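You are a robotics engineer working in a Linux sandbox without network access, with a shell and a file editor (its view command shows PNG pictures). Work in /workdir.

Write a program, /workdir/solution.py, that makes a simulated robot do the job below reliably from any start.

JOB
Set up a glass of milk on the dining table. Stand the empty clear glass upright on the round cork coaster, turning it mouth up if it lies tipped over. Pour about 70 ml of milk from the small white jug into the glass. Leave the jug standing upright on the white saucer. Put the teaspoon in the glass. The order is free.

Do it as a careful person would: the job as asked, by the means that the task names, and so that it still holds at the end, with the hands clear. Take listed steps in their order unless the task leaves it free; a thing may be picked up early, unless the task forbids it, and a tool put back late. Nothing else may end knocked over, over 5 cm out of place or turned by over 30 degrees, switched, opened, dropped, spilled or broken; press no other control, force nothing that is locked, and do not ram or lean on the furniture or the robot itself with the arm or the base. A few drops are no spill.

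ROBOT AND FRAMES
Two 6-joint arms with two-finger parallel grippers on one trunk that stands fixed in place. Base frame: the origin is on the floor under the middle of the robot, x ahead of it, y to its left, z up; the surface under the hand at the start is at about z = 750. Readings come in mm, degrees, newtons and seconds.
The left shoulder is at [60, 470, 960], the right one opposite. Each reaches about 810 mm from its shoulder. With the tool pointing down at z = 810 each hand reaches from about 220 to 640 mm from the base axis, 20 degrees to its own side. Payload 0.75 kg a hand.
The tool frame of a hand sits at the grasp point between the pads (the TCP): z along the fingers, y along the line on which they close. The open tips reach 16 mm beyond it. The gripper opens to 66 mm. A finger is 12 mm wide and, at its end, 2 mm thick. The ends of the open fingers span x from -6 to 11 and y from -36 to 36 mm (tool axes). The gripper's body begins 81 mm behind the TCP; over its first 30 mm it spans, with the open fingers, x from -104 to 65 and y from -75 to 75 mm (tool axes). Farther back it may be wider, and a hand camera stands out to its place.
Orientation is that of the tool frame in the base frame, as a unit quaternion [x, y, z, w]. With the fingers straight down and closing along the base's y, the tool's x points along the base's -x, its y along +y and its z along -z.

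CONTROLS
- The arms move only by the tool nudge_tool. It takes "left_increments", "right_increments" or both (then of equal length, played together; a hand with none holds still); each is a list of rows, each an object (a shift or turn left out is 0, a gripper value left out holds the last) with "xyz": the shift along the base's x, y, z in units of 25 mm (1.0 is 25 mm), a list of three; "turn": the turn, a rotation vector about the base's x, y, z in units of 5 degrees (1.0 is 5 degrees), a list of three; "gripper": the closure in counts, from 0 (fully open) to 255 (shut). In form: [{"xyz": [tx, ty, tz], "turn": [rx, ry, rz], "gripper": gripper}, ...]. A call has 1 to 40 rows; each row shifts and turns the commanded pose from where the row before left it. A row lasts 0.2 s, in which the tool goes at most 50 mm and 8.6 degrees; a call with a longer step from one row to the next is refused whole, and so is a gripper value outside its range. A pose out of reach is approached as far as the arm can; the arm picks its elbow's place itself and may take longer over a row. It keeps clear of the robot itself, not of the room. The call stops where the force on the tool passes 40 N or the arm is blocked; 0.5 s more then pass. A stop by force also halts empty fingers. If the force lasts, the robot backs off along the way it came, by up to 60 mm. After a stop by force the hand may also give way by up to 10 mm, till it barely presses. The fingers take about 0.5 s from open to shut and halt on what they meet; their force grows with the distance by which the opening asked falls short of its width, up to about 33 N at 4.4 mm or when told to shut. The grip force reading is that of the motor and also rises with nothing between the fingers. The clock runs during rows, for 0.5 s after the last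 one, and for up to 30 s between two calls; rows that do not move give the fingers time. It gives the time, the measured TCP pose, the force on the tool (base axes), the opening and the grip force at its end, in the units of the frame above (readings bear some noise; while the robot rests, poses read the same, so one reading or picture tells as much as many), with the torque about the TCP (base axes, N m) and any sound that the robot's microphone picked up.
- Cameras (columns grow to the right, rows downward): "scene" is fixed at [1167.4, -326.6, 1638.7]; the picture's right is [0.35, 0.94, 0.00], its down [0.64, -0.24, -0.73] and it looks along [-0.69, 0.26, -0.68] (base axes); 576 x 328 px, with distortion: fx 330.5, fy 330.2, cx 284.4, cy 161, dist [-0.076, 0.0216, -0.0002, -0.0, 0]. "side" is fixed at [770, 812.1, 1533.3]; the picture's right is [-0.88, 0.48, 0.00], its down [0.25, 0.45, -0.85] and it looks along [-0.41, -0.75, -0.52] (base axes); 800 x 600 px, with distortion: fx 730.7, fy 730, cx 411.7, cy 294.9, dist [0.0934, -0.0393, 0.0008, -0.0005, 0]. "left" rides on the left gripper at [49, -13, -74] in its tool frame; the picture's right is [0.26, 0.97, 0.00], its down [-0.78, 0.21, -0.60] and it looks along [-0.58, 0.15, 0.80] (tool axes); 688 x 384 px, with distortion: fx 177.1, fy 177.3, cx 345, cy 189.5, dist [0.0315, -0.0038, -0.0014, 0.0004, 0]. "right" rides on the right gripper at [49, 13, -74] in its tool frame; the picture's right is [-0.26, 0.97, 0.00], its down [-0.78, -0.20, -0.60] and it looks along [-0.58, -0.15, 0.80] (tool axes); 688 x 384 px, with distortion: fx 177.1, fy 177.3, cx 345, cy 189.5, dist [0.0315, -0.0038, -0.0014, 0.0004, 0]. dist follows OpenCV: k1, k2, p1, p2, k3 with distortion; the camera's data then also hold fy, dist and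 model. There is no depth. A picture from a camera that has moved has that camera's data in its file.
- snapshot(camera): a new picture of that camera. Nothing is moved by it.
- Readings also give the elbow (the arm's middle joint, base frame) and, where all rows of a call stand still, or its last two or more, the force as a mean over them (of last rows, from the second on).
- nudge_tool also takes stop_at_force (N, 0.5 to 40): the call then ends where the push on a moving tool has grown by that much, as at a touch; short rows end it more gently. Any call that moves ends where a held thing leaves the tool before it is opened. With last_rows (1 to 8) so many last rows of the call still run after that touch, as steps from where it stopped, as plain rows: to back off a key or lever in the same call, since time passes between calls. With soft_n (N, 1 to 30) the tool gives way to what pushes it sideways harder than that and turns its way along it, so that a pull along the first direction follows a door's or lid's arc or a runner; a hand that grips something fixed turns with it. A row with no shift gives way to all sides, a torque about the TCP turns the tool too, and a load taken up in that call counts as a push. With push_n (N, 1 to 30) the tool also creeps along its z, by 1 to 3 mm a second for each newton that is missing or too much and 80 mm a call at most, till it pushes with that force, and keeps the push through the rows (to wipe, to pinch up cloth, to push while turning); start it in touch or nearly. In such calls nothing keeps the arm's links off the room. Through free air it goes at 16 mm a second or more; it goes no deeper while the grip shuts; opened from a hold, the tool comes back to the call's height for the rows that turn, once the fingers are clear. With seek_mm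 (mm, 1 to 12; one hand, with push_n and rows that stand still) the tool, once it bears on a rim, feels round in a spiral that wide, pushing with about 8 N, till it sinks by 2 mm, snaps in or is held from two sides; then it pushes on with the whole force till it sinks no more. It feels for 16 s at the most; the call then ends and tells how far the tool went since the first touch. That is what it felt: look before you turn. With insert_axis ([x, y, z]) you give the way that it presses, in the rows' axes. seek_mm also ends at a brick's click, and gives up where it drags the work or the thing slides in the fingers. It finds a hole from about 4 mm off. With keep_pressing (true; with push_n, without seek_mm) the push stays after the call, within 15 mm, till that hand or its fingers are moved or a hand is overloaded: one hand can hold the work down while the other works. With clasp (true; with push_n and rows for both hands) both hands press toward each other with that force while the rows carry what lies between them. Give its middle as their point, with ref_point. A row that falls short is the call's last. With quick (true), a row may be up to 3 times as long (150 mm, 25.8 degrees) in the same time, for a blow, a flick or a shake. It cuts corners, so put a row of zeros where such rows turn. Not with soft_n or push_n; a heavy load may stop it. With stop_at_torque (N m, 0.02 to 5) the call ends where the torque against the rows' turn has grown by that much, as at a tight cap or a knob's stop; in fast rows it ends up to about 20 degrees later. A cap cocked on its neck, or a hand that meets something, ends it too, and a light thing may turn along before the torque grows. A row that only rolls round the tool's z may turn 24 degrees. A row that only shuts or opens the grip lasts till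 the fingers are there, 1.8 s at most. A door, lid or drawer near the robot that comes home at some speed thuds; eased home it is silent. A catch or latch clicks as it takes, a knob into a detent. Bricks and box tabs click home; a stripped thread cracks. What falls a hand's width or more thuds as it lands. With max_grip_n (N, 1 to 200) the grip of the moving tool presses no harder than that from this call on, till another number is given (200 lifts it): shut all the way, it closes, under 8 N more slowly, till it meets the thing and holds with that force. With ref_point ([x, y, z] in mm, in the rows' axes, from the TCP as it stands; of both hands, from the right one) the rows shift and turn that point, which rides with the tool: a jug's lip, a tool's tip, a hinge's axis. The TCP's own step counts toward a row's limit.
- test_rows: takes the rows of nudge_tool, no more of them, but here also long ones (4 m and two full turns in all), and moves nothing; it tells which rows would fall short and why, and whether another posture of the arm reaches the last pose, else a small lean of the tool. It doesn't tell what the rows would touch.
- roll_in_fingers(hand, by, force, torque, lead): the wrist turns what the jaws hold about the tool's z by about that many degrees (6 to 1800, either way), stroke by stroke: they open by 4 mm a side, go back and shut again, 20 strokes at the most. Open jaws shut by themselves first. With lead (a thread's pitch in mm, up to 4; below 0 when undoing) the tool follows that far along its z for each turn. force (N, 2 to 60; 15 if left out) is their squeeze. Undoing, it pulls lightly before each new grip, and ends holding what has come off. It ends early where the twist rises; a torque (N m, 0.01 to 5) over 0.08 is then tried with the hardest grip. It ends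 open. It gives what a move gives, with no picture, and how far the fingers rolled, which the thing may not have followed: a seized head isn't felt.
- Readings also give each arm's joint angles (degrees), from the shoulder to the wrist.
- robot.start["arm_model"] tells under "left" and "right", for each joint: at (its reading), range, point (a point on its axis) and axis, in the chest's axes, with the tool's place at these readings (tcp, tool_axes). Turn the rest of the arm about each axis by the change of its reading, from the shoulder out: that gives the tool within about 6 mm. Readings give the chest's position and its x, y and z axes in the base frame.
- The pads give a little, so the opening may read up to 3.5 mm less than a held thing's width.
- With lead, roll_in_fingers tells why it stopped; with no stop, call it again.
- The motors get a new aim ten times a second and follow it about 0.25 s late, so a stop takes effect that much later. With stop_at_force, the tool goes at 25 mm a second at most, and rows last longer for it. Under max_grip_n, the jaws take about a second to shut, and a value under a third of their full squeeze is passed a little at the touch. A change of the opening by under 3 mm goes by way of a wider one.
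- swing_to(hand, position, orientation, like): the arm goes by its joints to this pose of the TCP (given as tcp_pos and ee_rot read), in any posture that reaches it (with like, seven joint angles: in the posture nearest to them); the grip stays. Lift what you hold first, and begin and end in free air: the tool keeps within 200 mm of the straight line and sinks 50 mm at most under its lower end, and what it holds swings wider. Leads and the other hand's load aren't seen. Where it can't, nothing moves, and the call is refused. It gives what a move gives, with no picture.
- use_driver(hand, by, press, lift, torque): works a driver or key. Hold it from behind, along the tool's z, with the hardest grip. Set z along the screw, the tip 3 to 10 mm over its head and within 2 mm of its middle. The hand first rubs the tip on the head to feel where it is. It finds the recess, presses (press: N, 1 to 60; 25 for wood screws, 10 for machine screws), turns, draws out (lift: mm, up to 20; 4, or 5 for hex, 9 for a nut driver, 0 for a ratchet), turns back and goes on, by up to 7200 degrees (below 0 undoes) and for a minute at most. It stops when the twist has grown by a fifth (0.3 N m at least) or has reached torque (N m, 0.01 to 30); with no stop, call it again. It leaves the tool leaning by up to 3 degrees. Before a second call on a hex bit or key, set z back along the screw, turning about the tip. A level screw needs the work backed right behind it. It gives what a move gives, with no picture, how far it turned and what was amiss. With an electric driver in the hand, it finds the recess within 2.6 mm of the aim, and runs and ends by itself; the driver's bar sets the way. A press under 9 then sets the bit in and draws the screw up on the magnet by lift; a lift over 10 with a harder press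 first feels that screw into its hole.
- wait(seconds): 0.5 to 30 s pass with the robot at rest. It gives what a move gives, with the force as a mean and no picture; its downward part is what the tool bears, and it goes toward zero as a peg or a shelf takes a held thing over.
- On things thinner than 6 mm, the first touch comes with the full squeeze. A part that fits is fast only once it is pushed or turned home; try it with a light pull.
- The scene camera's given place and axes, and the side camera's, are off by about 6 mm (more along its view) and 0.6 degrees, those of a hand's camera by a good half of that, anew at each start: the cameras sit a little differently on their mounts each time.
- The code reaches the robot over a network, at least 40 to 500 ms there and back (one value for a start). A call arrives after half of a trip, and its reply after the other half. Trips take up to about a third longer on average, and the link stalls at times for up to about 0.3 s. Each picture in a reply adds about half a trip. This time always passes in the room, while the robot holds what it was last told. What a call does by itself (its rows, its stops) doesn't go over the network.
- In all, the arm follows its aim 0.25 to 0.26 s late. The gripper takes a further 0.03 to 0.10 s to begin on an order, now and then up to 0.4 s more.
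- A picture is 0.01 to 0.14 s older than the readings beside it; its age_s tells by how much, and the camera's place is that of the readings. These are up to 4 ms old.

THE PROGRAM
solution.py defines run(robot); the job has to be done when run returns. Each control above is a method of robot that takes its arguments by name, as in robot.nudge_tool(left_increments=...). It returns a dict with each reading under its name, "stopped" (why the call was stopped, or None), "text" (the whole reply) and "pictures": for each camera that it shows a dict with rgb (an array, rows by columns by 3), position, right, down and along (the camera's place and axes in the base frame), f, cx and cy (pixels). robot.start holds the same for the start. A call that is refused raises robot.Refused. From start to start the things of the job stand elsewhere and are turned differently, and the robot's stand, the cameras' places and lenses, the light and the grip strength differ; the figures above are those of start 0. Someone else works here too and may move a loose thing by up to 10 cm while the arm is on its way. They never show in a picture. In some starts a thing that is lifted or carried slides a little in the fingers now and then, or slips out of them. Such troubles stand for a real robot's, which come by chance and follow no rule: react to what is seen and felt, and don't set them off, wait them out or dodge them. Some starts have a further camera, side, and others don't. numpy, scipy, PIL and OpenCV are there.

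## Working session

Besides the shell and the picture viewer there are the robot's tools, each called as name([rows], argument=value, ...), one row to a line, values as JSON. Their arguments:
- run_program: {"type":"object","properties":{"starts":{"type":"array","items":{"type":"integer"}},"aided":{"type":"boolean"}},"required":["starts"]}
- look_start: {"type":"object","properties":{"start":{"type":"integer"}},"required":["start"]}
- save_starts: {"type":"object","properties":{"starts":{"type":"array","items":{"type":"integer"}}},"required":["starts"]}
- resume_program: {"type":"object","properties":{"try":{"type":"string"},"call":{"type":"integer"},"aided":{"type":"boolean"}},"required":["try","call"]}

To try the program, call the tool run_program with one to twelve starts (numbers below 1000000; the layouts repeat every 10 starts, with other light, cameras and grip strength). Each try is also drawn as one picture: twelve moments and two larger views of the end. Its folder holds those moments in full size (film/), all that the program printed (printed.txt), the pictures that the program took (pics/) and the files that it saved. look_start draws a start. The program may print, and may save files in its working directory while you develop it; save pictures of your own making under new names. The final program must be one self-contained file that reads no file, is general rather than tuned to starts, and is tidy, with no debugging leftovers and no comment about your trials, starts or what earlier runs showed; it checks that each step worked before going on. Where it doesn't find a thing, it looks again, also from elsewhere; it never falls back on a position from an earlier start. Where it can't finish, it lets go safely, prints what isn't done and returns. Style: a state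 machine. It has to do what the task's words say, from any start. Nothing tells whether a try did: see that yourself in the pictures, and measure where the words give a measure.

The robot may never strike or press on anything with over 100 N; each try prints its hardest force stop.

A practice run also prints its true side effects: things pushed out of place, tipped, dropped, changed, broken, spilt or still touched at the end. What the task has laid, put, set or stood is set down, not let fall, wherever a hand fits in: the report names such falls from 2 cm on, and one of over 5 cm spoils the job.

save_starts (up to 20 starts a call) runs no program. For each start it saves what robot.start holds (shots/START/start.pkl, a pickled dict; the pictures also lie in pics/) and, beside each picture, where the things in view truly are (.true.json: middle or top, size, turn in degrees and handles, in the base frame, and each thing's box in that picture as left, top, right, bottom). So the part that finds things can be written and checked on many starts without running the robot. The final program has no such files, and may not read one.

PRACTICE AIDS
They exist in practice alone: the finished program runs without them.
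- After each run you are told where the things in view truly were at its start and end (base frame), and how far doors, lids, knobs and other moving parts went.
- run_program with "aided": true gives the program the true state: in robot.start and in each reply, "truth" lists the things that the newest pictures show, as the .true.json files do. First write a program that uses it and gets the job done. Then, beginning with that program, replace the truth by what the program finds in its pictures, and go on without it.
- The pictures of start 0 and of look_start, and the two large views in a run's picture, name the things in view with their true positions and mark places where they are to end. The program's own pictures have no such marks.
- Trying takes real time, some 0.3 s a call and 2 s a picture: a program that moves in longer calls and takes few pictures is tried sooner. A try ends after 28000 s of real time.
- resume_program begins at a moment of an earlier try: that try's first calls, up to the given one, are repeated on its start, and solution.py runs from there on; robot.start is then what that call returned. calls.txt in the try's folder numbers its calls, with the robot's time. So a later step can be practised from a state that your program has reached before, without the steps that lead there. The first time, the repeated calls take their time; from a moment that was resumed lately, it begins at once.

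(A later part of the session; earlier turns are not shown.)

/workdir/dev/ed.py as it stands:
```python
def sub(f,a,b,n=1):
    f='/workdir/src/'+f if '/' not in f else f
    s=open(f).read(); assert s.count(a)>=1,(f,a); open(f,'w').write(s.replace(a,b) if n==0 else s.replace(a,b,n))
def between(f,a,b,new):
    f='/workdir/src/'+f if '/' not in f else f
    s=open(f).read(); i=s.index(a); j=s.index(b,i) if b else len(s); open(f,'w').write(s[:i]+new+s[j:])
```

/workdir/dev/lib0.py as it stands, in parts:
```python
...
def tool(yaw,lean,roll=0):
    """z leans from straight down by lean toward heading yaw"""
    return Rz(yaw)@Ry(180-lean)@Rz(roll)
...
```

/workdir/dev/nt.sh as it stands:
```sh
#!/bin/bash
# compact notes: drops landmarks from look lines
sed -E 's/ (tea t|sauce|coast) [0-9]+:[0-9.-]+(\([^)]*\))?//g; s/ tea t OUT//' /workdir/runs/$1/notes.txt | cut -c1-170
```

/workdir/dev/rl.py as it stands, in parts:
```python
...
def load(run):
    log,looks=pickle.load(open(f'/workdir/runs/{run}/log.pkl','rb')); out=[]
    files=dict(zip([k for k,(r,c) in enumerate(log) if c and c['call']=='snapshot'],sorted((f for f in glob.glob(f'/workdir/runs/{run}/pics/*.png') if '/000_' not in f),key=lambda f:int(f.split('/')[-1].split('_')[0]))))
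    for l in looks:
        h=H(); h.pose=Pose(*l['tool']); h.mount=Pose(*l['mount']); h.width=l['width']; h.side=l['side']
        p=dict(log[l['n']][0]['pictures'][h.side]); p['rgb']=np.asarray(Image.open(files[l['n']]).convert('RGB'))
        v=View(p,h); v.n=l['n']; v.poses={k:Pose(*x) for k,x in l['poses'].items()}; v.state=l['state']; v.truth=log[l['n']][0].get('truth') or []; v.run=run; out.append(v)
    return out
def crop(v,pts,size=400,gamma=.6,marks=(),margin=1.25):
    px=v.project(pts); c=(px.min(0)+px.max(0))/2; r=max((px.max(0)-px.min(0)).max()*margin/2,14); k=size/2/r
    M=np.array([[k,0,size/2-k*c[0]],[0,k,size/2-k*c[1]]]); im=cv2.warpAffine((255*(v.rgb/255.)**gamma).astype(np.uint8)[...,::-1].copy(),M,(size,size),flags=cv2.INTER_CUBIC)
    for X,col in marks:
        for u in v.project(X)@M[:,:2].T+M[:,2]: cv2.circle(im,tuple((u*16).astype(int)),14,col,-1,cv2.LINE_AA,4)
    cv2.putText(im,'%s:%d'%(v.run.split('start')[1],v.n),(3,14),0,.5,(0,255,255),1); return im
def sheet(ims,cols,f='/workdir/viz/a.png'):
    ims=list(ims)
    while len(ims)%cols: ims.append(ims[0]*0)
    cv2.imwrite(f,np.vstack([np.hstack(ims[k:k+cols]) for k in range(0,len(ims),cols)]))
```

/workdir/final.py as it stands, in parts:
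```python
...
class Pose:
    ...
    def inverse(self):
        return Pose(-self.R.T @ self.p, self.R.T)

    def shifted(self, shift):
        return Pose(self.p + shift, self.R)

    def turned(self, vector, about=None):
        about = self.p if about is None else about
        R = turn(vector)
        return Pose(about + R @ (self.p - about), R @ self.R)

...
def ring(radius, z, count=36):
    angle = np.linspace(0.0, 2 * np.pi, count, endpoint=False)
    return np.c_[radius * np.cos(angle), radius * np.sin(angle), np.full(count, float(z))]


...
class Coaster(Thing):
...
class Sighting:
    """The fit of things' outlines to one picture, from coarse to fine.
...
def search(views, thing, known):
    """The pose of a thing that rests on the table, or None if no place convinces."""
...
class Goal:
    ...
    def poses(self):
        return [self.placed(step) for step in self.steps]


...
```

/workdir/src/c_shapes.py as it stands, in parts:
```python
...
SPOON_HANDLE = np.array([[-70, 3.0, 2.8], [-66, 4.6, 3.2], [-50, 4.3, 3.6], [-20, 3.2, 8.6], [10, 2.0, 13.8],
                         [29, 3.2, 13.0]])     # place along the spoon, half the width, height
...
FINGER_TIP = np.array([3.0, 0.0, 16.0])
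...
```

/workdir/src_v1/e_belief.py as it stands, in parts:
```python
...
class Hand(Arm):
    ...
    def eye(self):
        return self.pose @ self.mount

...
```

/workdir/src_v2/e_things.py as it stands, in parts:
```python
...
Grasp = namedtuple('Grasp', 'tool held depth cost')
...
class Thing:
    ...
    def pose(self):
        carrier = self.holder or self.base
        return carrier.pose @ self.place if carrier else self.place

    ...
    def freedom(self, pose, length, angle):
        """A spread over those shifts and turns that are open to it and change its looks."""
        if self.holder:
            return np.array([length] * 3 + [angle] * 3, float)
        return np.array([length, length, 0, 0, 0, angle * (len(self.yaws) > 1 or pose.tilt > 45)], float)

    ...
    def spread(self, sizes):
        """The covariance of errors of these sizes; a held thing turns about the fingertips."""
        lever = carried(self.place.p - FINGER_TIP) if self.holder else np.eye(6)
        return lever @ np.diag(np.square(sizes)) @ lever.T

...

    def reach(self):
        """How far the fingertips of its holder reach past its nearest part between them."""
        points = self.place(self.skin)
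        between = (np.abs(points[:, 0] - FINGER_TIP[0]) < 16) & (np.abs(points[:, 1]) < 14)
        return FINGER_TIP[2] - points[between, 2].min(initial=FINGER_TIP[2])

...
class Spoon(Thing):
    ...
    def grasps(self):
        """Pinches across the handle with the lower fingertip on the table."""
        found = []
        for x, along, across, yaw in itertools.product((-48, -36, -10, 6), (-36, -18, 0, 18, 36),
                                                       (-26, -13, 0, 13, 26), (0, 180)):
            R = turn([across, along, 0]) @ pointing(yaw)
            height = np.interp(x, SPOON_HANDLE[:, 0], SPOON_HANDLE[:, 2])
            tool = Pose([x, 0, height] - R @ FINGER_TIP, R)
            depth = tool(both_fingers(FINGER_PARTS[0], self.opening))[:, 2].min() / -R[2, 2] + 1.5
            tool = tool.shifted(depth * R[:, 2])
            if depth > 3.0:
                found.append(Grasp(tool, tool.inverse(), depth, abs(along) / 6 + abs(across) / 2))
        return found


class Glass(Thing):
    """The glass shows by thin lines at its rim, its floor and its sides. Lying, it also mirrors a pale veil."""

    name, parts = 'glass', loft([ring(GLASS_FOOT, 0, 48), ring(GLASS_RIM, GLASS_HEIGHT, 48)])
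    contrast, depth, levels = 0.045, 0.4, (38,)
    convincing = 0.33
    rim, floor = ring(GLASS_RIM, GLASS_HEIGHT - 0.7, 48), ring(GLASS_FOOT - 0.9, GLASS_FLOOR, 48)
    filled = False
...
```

View /workdir/viz/a.png

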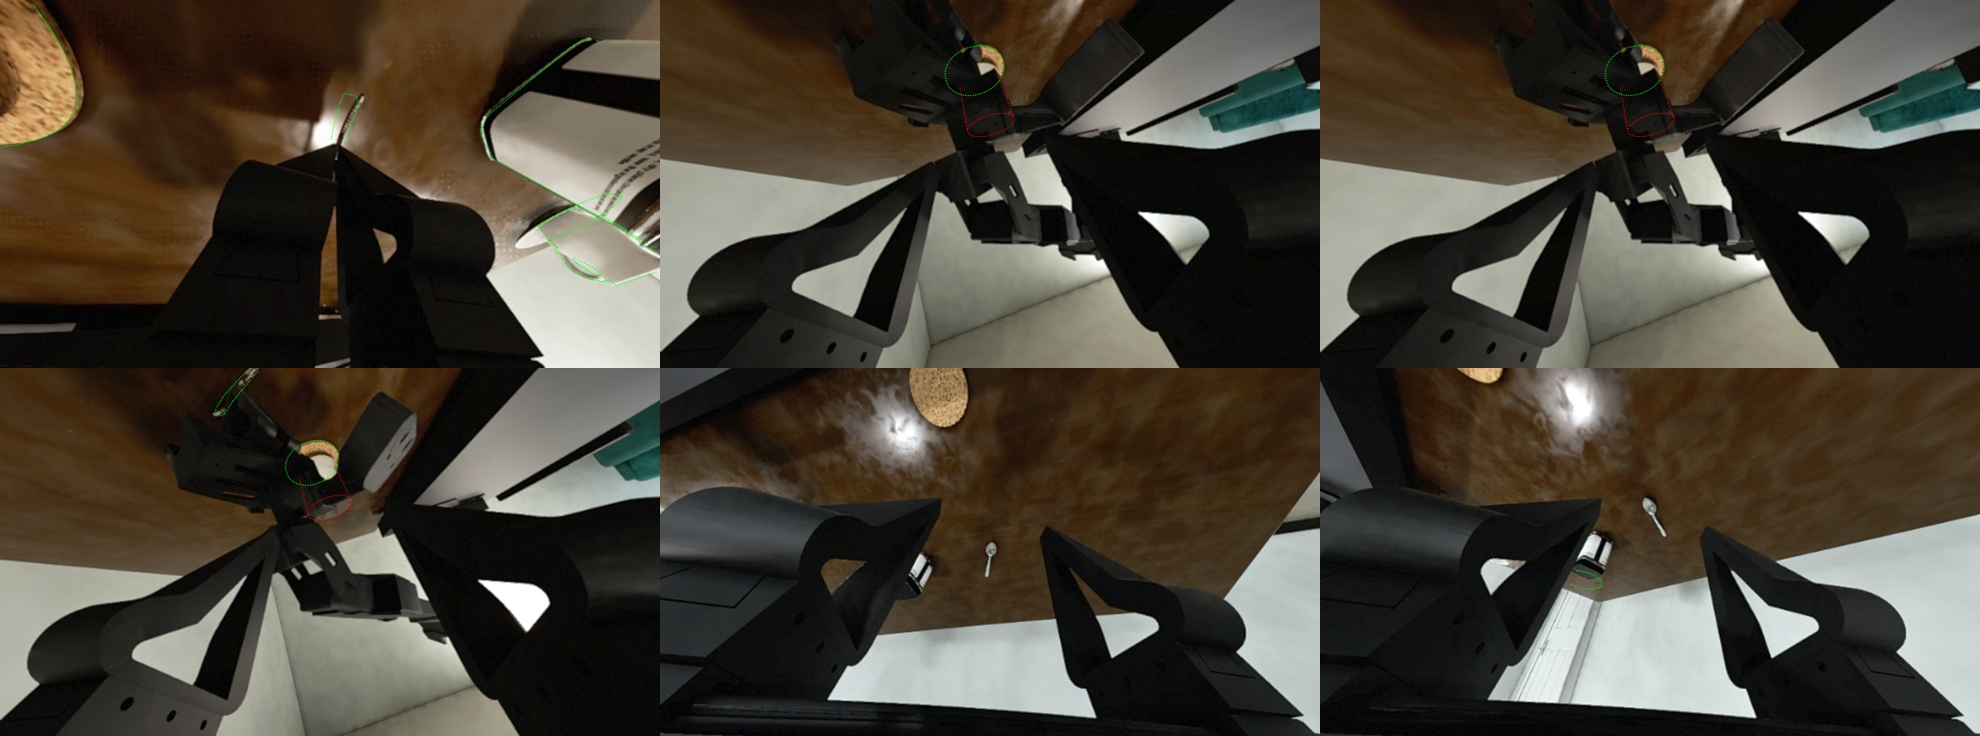

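```bash
cd /workdir && for s in 53 55 56 58; do echo "## $s"; dev/nt.sh 013_start$s | grep -E "== take|goal|PRINT|STOP|pressed|teasp\*" | sed -E 's/ (jug|glass) [0-9]+:[0-9.-]+\([^)]*\)//g' | cut -c1-130; done
```

```text
## 53
[34 55s] == take right glass ease 25 cost 0 tip [-36.6   0.   62. ] [ 62.6  43.7  98.5 -97.   58.   52.3]
[60 90s]    goal rest coaster 105 q [57.6 29.7 91.1  3.9 54.7 46.7] reach 30
[84 115s]    pressed: height 8.8 -> 0.6 in 6
[89 121s] == take right jug ease 25 cost 1 tip [ 21.6 -19.4  72.1] [  31.6   37.    77.    -1.    69.6 -104.1]
[113 148s]    goal pour glass 345 q [ 81.1  36.7  94.2 -79.6  84.2  91.9] reach 15
[117 156s] PRINT Setback: the glass is not seen where it was.
[141 204s]    goal pour glass 345 q [ 81.6  37.2  93.4 -79.5  84.8  92.4] reach 15
[250 355s]    goal rest saucer 270 q [18.7 47.8 54.9 -0.6 70.7 70.7] reach 14
[272 384s]    pressed: height 6.2 -> -0.8 in 6
[277 389s] == take left teaspoon ease 16 cost 12 tip [1.7 1.6 7.3] [-36.6  57.5  60.6 -32.6  30.7  30.2]
[297 415s]    pressed: height 6.2 -> -1.1 in 4
[299 417s]   look l w4.5 1/0.1 teasp* 170:0.68(-0,2,0 t9/10)
[302 420s]   look l w4.6 0/0.1 teasp* 153:0.28(0,0,-1 t22/11)
[302 420s]    goal rest [440.  50. 750.] 60 q [-36.3  48.3  79.1 -46.6  46.2 112.5] reach 16
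[303 424s] PRINT Setback: the teaspoon is not between the fingers.
[329 468s] == take left teaspoon ease 22 cost 6 tip [-1.4  0.   2.9] [ -36.8   54.7   67.7  -41.1   36.  -109. ]
[355 501s]    pressed: height 5.4 -> -0.7 in 4
[357 503s]   look l w4.9 1/0.0 teasp* 120:0.65(0,-3,-3 t1/11)
[359 505s]   look l w4.9 1/0.0 teasp* 123:0.55(1,-5,-5 t5/10)
[359 505s]    goal rest [440. 100. 750.] 60 q [-29.5  48.5  80.8 -47.1  55.9 -62.1] reach 18
[361 509s]   look l w4.9 2/0.1 teasp* 123:0.32(-2,-7,-6 t3/17)
[364 511s]   look l w4.9 0/0.0 teasp* 122:0.44(-2,-7,-6 t2/14)
[366 513s]   look l w4.9 0/0.0 teasp* 120:0.40(-2,-7,-7 t1/16)
[378 524s]    pressed: height 10.7 -> -3.2 in 6
[383 530s] == take left teaspoon ease 25 cost 0 tip [-48.   0.   0.] [ -47.8   51.8   64.5   -0.1   62.6 -109.6]
[407 554s]    pressed: height 8.2 -> -2.5 in 5
[409 556s]   look l w8.2 0/0.0 teasp* 61:0.96(2,1,-0 t2/0)
[412 559s]   look l w8.2 0/0.0 teasp* 58:0.96(1,-0,0 t4/0)
[412 559s]    goal dip glass 45 q [-48.8  51.3  67.  -66.6  77.5 -67.6] reach 10
[417 570s]   look l w8.2 1/0.6 teasp* 28:0.86(1,0,-1 t33/32)
[429 584s]   look r w65.3 0/0.1 teasp* 53:0.26(2,1,0 t67/65)
[434 590s]    pressed: height 9.4 -> -6.1 in 4
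[463 641s] PRINT Done. The glass holds 67 ml.
## 55
[34 57s] == take right glass ease 25 cost 0 tip [-36.6   0.   62. ] [  58.6   37.1  113.7 -116.4   54.8   63. ]
[59 96s]    goal rest coaster 75 q [50.5 35.5 79.9  7.6 63.  64.4] reach 26
[82 124s]    pressed: height 9.4 -> -2.1 in 7
[87 132s] == take right jug ease 25 cost 1 tip [21.6 19.4 72.1] [ 28.8  17.3 112.1  -2.4  55.   76.5]
[113 160s]    goal pour glass 330 q [ 72.6  55.9  59.4 -82.4  95.8 160.5] reach 19
[225 326s]    goal rest saucer 105 q [ 21.1  44.5  62.7   3.6  74.6 -42.8] reach 19
[239 350s] PRINT Setback: the coaster is not seen where it was.
[252 370s]    goal rest saucer 105 q [ 20.7  47.1  58.1   5.2  79.5 -42.5] reach 19
[273 391s]    pressed: height 7.5 -> -1.1 in 6
[278 398s] == take left teaspoon ease 13 cost 12 tip [-12.3   0.8   7.3] [-34.4  59.7  56.3  20.5  29.  -51.8]
[310 439s]    pressed: height 6.4 -> 0.5 in 4
[312 440s]   look l w5.4 0/0.0 teasp* 154:0.77(2,1,0 t5/10)
[317 446s]   look l w5.4 0/0.0 teasp* 155:0.79(2,1,1 t3/9)
[317 446s]    goal rest [490. 100. 750.] 210 q [ -51.    51.6   72.8   44.4   53.4 -113.7] reach 19
[319 450s]   look l w5.4 0/0.0 teasp* 157:0.83(1,2,-0 t0/5)
[324 454s]   look l w5.4 0/0.0 teasp* 156:0.82(1,2,-1 t0/6)
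[329 459s]   look l w5.4 0/0.0 teasp* 157:0.83(1,2,-0 t1/5)
[338 468s]    pressed: height 10.3 -> 2.2 in 6
[343 475s] == take left teaspoon ease 25 cost 6 tip [-36.    0.7   2.8] [-34.7  51.5  65.4  -8.   51.7 118. ]
[364 505s]    pressed: height 5.7 -> -1.1 in 4
[366 506s]   look l w6.9 0/0.0 teasp* 48:0.89(3,5,1 t3/7)
[370 511s]   look l w6.9 0/0.0 teasp* 49:0.73(3,4,0 t4/7)
[370 511s]    goal dip glass 165 q [-66.5  38.5 104.1 129.2  47.9  21.2] reach 7
[373 519s]   look r w65.6 2/0.4 teasp* 36:0.46(2,4,-3 t7/7)
[375 523s]   look l w6.9 2/0.2 teasp* 52:0.90(-1,5,1 t35/40)
[377 527s]   look l w6.9 1/0.1 teasp* 13:0.50(-2,5,-1 t72/74)
[379 529s]   look r w65.6 1/0.1 teasp* 13:0.20(0,4,-2 t73/74)
[380 529s]   look l w6.9 1/0.1 teasp* 20:0.29(1,3,-1 t73/74)
[387 538s]   look r w65.6 0/0.1 teasp* 62:0.54(1,2,-2 t73/73)
[395 548s]    pressed: height 7.9 -> -1.8 in 5
[424 606s] PRINT Done. The glass holds 67 ml.
## 56
[34 56s] == take right glass ease 25 cost 0 tip [-36.6   0.   62. ] [ 63.1  43.9  96.6 -96.5  61.1  49.6]
[58 92s]    goal rest coaster 105 q [55.8 38.1 75.1 -0.1 63.3 46.7] reach 27
[83 122s]    pressed: height 10.6 -> 0.1 in 6
[88 128s] == take right jug ease 25 cost 1 tip [ 21.6 -19.4  72.1] [  31.    18.1  110.7   -2.3   57.  -121.6]
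[111 157s]    goal pour glass 330 q [ 75.2  58.2  53.  -75.5 105.4  71.4] reach 18
[226 330s]    goal rest saucer 315 q [20.3 39.4 71.7 -3.  69.9 26. ] reach 19
[244 356s]    pressed: height 8.5 -> -0.3 in 6
[249 362s] == take left glass ease 25 cost 0 tip [36.6  0.  65. ] [-57.   34.7  81.5  -1.3  59.5 109. ]
[278 399s]    goal rest coaster 105 q [-60.1  35.5  79.9   4.3  60.5 103.3] reach 26
[295 416s]    pressed: height 8.9 -> -0.6 in 6
[300 422s] == take left teaspoon ease 19 cost 16 tip [ 3.8 -3.2  6.9] [-34.2  56.4  60.3 -17.9  34.  -95.7]
[326 459s]    pressed: height 6.1 -> 0.2 in 4
[328 461s]   look l w1.8 0/0.0 teasp* OUT(-2,1,-4 t0/66)
[335 468s]   look l w2.1 0/0.0 teasp* OUT(-2,2,-4 t1/66)
[335 468s]    goal rest [490. 100. 750.] 30 q [-30.6  50.   74.3 -41.1  47.8 -35. ] reach 9
[337 472s]   look l w1.7 1/0.2 teasp* OUT(-3,4,-5 t2/64)
[340 475s]   look l w1.7 1/0.1 teasp* OUT(-3,3,-5 t0/66)
[344 479s]   look l w1.8 1/0.1 teasp* 100:0.34(-3,2,-8 t13/66)
[352 491s]    pressed: height 10.1 -> 1.7 in 5
[357 498s] == take left teaspoon ease 25 cost 6 tip [-36.   -0.7   2.8] [-44.3  47.8  72.6  -2.3  46.4 -84.6]
[385 529s]    pressed: height 6.3 -> -1.8 in 4
[387 531s]   look l w1.4 0/0.0 teasp* OUT(0,0,-4 t0/79)
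[389 534s]   look l w1.4 0/0.0 teasp* OUT(-0,0,-4 t1/79)
[389 534s]    goal dip glass 60 q [-40.7  41.   96.2 -95.5  61.3 -41.6] reach 7
[392 541s]   look r w65.6 2/0.3 teasp* OUT(-1,1,-6 t1/79)
[394 545s]   look l w1.4 2/0.7 teasp* 27:0.57(-8,7,-3 t34/83)
[396 549s]   look l w1.4 1/0.1 teasp* 11:0.76(-7,2,-1 t70/96)
[403 557s]   look r w65.6 0/0.1 teasp* 26:0.30(-3,-0,-1 t71/95)
[409 565s]    pressed: height 7.2 -> 0.2 in 4
[438 619s] PRINT Done. The glass holds 68 ml.
## 58
[34 56s] == take right glass ease 25 cost 0 tip [-36.6   0.   62. ] [ 63.3  44.1  97.2 -96.6  57.6  46.6]
[61 95s]    goal rest [290. -50. 750.] 90 q [57.7 26.9 97.5  4.3 52.2 54. ] reach 31
[82 121s]    pressed: height 9.5 -> 2.0 in 6
[87 128s] == take right jug ease 25 cost 1 tip [ 21.6 -19.4  72.1] [  37.5    4.3  131.9    3.5   39.1 -109.8]
[111 158s]    goal pour glass 330 q [  80.1   46.5   78.5  -67.8  103.3 -107.1] reach 18
[207 299s]    goal rest [ 490. -200.  750.] 300 q [  29.7   33.6   82.9    2.5   62.4 -149.4] reach 16
[225 324s]    pressed: height 8.6 -> 0.6 in 6
[230 331s] == take right jug ease 25 cost 1 tip [ 21.6 -19.4  72.1] [27.3 32.5 85.7  7.3 58.4 33.4]
[260 368s]    goal rest [ 490. -250.  750.] 300 q [25.2 32.2 86.2 -0.5 63.7 38.2] reach 19
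[278 386s]    pressed: height 8.7 -> 0.4 in 6
[283 393s] == take right jug ease 25 cost 1 tip [ 21.6 -19.4  72.1] [22.  29.8 90.6  7.8 56.9 28. ]
[308 419s]    goal rest [ 490. -300.  750.] 300 q [20.1 29.3 91.6 -1.8 61.2 33.3] reach 20
[327 439s]    pressed: height 8.1 -> 0.4 in 6
[332 446s] == take right jug ease 25 cost 1 tip [ 21.6 -19.4  72.1] [16.  27.2 95.1  8.  55.4 21.8]
[356 471s]    goal rest [ 490. -350.  750.] 300 q [13.1 25.9 97.   0.9 57.3 26.4] reach 17
[376 491s]    pressed: height 9.1 -> -0.7 in 6
[381 498s] == take right jug ease 25 cost 1 tip [21.6 19.4 72.1] [ 12.7  34.8  81.4   4.7  68.  -63. ]
[400 521s]    goal rest [ 490. -350.  750.] 300 q [ 14.6  29.3  91.1   0.   56.4 -58.5] reach 18
[414 536s]    pressed: height 8.5 -> -1.0 in 6
[419 543s] == take right jug ease 25 cost 1 tip [21.6 19.4 72.1] [ 12.8  34.7  81.7   4.7  67.7 -63.5]
[448 574s]    goal rest [ 490. -250.  750.] 330 q [ 26.4  35.8  79.4   1.8  61.1 -74.7] reach 18
[451 580s] STOP stopped in row 5 (right hand): the held thing left the tool; the commanded pose is now the measured one [[0.0, -0.
[451 580s] PRINT Setback: the right arm was stopped: stopped in row 5 (right hand): the held thing left the tool; the commanded po
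[476 621s] == take right jug ease 25 cost 1 tip [ 21.6 -19.4  72.1] [20.8 37.4 77.1  7.9 65.3 -3.6]
[505 658s]    goal rest [ 440. -150.  750.] 0 q [38.4 36.8 78.  -1.7 64.5 -8.8] reach 19
[521 676s]    pressed: height 9.3 -> -2.2 in 7
[526 683s] == take right jug ease 25 cost 1 tip [ 21.6 -19.4  72.1] [ 34.4  37.9  75.8   8.   67.2 -18.6]
[538 695s] PRINT Setback: the coaster is not seen where it was.
[562 735s] == take right jug ease 25 cost 1 tip [ 21.6 -19.4  72.1] [ 34.6  38.1  75.5   7.7  67.5 -18.1]
[590 770s]    goal rest [ 490. -200.  750.] 0 q [ 30.2  39.2  73.1  -0.3  66.6 -16.1] reach 17
[608 789s]    pressed: height 7.5 -> 0.8 in 6
[613 795s] == take right jug ease 25 cost 1 tip [ 21.6 -19.4  72.1] [ 26.9  41.4  69.4   7.4  70.8 -25.6]
[636 820s]    goal rest [ 490. -200.  750.] 0 q [ 30.6  38.7  74.3  -1.9  65.2 -16. ] reach 20
[652 837s]    pressed: height 8.9 -> 0.3 in 6
[657 844s] == take right jug ease 25 cost 1 tip [ 21.6 -19.4  72.1] [ 26.5  41.6  69.    7.4  71.  -26.1]
[688 877s]    goal rest saucer 225 q [ 6.3 46.6 53.8  1.6 72.6 90.6] reach 0
[717 912s]    pressed: height 8.5 -> 0.3 in 6
[722 917s] == take left glass ease 25 cost 0 tip [36.6  0.  65. ] [-65.1  41.2  72.    4.3  64.8 117.9]
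[755 960s]    goal rest coaster 105 q [-48.6  14.7 117.    6.9  48.4 117.7] reach 26
[778 985s]    pressed: height 8.7 -> -9.6 in 9
[783 991s] == take left teaspoon ease 25 cost 0 tip [-48.   0.   0.] [ -40.9   51.    66.8    5.4   63.6 -118.9]
[811 1028s]    pressed: height 5.1 -> -3.2 in 5
[813 1030s]   look l w8.1 1/0.1 teasp* 27:0.95(2,-2,-1 t1/1)
[816 1033s]   look l w8.1 0/0.1 teasp* 27:0.95(3,-2,-1 t1/1) glass OUT(2,-2,0)
[816 1033s]    goal dip glass 30 q [-31.   38.2  94.  -46.7  95.4 -40. ] reach 6
[819 1041s]   look r w65.3 5/0.3 teasp* 13:0.30(2,-3,-1 t3/1)
[821 1044s]   look l w8.1 2/0.7 teasp* 25:0.90(2,-4,1 t34/33)
[830 1056s]   look r w65.3 1/0.1 teasp* 37:0.58(3,-6,0 t66/65)
[837 1064s]    pressed: height 7.0 -> -6.0 in 5
[866 1116s] PRINT Done. The glass holds 65 ml.
```

```bash
cd /workdir && cat > /tmp/f.py <<'E'
exec(open('/workdir/dev/ed.py').read())
sub('e_things.py',"            return np.array([length] * 3 + [angle] * 3, float)\n","            return np.array([length, length / 3, length, angle, angle, angle / 2], float)\n")
sub('e_things.py','''    def reach(self):''','''    def slips(self):
        """The places in the fingers to which it may have slid."""
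        return [self.place.shifted([0, 0, way]) for way in (7, 14, 21)]

    def reach(self):''')
sub('e_things.py','''                found.append(Grasp(tool, tool.inverse(), depth, abs(along) / 6 + abs(across) / 2))
        return found
''','''                found.append(Grasp(tool, tool.inverse(), depth, abs(along) / 6 + abs(across) / 2))
        return found

    def slips(self):
        """It swivels between the fingertips, and a narrow gap means that it has rolled onto its side."""
        if self.holder.width < 3.2 and abs(self.place.R[1, 2]) < 0.7:
            x = self.place.inverse()(FINGER_TIP)[0]
            pinched = self.place([x, 0, np.interp(x, SPOON_HANDLE[:, 0], SPOON_HANDLE[:, 2]) - 1])
            return [self.place.turned(roll * self.place.R[:, 0], pinched) for roll in (-75, 75)]
        return [self.place.turned([0, swivel, 0], FINGER_TIP) for swivel in (-45, -30, -15, 15, 30, 45)]
''')
E
python /tmp/f.py; cat > /tmp/h.py <<'E'
exec(open('/workdir/dev/rl.py').read())
import re
names={'jug':('milk jug',Jug,[18.1,0,50]),'glass':('tumbler',Glass,[0,0,46]),'teaspoon':('teaspoon',Spoon,[0,0,7])}
for run in sys.argv[2:]:
    notes={int(m[1]):m[2] for m in re.finditer(r'\[(\d+) \d+s\]   look (.*)',open(f'runs/{run}/notes.txt').read())}
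    prev=None
    for v in load(run):
        m=re.search(r'(jug|glass|teasp)\*',notes[v.n])
        if not m or v.width>12: 
            if v.width>12 and prev and prev[0]==v.hand.side: prev=None
            continue
        nm={'teasp':'teaspoon'}.get(m[1],m[1])
        if nm!=sys.argv[1]: continue
        t=names[nm][1](); t.holder=v.hand; t.filled=True; now=v.tool.inverse()@v.poses[nm]; t.place=prev[1] if prev else now; prev=(v.hand.side,now)
        res=[]
        for pl in [t.place]+t.slips():
            old,t.place=t.place,pl
            K=np.kron(np.eye(2),v.tool.R); P=np.zeros((12,12)); P[6:,6:]=K@t.spread(t.freedom(None,2.5,5))@K.T
            s=Sighting(v,{t:t.pose},P,[]); t.place=v.tool.inverse()@s.pose(t)
            res.append((s.support[t]*s.count[t]/(s.count[t]+20),t.pose(names[nm][2])-v.poses[nm](names[nm][2]),t.reach(),s.count[t])); t.place=old
        k=int(np.argmax([r[0]+.05*(i==0) for i,r in enumerate(res)])); e=re.search(m[1]+r'\* \S*?(\(.*?\))',notes[v.n])
        if k or res[0][0]<{'jug':.7,'glass':.3,'teaspoon':0}[nm]: print(run[9:],v.n,'w%.1f'%v.width,np.array([r[0] for r in res]),k,'n',res[k][3],'moves',res[k][1].round(),'reach %.0f'%res[k][2],'err',e and e[1])
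E
python /tmp/h.py jug 013_start57 013_start58 013_start53; python /tmp/h.py glass 013_start5{0,2,3,5,6,7,8}
```

```text
57 115 w3.7 [0.47 0.89 0.9  0.89] 2 n 210 moves [  2.  -1. -10.] reach 0 err (-1,2,11 t11/3)
57 120 w3.7 [0.71 0.77 0.78 0.76] 2 n 235 moves [ -1.   0. -10.] reach 0 err (-0,1,7 t11/4)
57 136 w3.7 [0.66 0.72 0.68 0.67] 1 n 217 moves [-2. -0. -6.] reach 0 err (0,-1,5 t7/2)
57 270 w3.9 [0.65 0.87 0.88 0.89] 3 n 218 moves [-1.  0. -6.] reach 5 err (1,-1,6 t8/1)
57 1048 w3.8 [0.44 0.86 0.89 0.89] 3 n 204 moves [ 1.  0. -1.] reach 0 err (-0,-1,2 t1/2)
58 450 w3.0 [0.65 0.85 0.84 0.84] 1 n 289 moves [ 0. -0.  0.] reach 0 err (2,2,-1 t6/6)
58 688 w4.3 [0.37 0.92 0.92 0.92] 3 n 237 moves [0. 0. 0.] reach 0 err (3,1,-0 t1/2)
58 694 w3.8 [0.21 0.22 0.14 0.  ] 0 n 235 moves [-0. -0.  0.] reach 0 err (-0,-0,-0 t1/2)
58 698 w3.8 [ 0.2   0.19  0.05 -0.03] 0 n 236 moves [-1. -0.  0.] reach 0 err (-0,0,-0 t1/1)
58 705 w3.8 [0.37 0.37 0.37 0.12] 0 n 235 moves [-0. -0.  0.] reach 0 err (-1,1,-1 t0/1)
53 221 w4.6 [0.6  0.62 0.16 0.07] 0 n 187 moves [-1. -1.  0.] reach 15 err (-1,3,-2 t66/66)
53 229 w4.5 [0.52 0.55 0.16 0.07] 0 n 179 moves [-0. -1.  0.] reach 14 err (-1,3,-2 t69/68)
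53 235 w4.5 [0.29 0.26 0.02 0.02] 0 n 176 moves [-1. -2. -0.] reach 15 err (-1,3,-1 t70/70)
53 242 w4.5 [ 0.26  0.26 -0.05 -0.03] 0 n 172 moves [-1. -2. -1.] reach 14 err (-1,3,-2 t71/71)
53 255 w3.6 [0.49 0.49 0.44 0.19] 0 n 254 moves [ 1.  1. -2.] reach 12 err (-1,-1,0 t3/1)
53 258 w3.6 [0.52 0.51 0.5  0.16] 0 n 250 moves [ 0.  1. -1.] reach 13 err (-0,-1,-0 t1/2)
53 75 w3.7 [0.72 0.8  0.38 0.19] 1 n 187 moves [ 1.  4. -3.] reach 24 err (-1,-0,1 t1/0)
55 61 w4.0 [0.71 0.79 0.76 0.62] 1 n 151 moves [ 0.  1. -3.] reach 23 err (2,0,-2 t55/53)
58 63 w3.7 [0.55 0.6  0.59 0.15] 1 n 191 moves [ 2.  7. -2.] reach 27 err (2,-2,1 t53/53)
58 65 w3.7 [0.55 0.59 0.64 0.28] 2 n 174 moves [ 3.  6. -6.] reach 22 err (-0,0,1 t23/23)
58 765 w3.5 [0.65 0.71 0.48 0.18] 1 n 124 moves [ 0. -1. -1.] reach 21 err (3,-7,-8 t1/4)
```

```bash
cd /workdir && python /tmp/h.py teaspoon 013_start5{3,5,6,8} 012_start{1,9}; grep -h "coast OUT" runs/013_start5[058]/notes.txt | cut -d']' -f1 | tr '\n' ' '; grep -E "^\[(76|77)[0-9] " runs/013_start58/notes.txt | cut -c1-160
```

```text
55 377 w6.9 [0.09 0.04 0.08 0.14 0.12 0.21 0.02] 5 n 35 moves [ 16. -11.  -5.] reach 10 err (-2,5,-1 t72/74)
56 387 w1.4 [-0.05  0.14  0.15] 2 n 46 moves [-0.  2. -1.] reach 1 err (0,0,-4 t0/79)
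56 389 w1.4 [-0.08  0.14  0.23] 2 n 48 moves [-0.  2. -1.] reach 1 err (-0,0,-4 t1/79)
56 394 w1.4 [ 0.09  0.24 -0.03] 1 n 47 moves [ 3. -4. -2.] reach 9 err (-8,7,-3 t34/83)
[711 1091s [733 1129s [132 187s [136 192s [140 198s [144 204s [148 209s [152 215s [232 343s [234 344s [239 350s [528 685s [531 688s [538 695s [762 969s]   look l w3.5 1/0.0 coast 67:0.94(3,2,0) glass* 129:0.69(4,-7,-7 t1/3)
[765 972s]   look l w3.5 0/0.0 coast 66:0.94(3,2,0) glass* 128:0.78(3,-7,-8 t1/4)
[778 985s]    pressed: height 8.7 -> -9.6 in 9
```

```bash
cd /workdir && cat > /tmp/i.py <<'E'
exec(open('/workdir/dev/rl.py').read())
ims=[]; c=Coaster()
for run,ns in (('013_start55',(132,232,234,239)),('013_start58',(528,531,538)),('013_start50',(711,))):
    for v in load(run):
        if v.n in ns:
            P=v.poses['coaster']; ims.append(crop(v,P(c.corners),330,.7,marks=[(P(ring(49.2,6,24)),(0,255,0))],margin=1.6))
sheet(ims,4)
E
python /tmp/i.py
```

```text
(no output)
```

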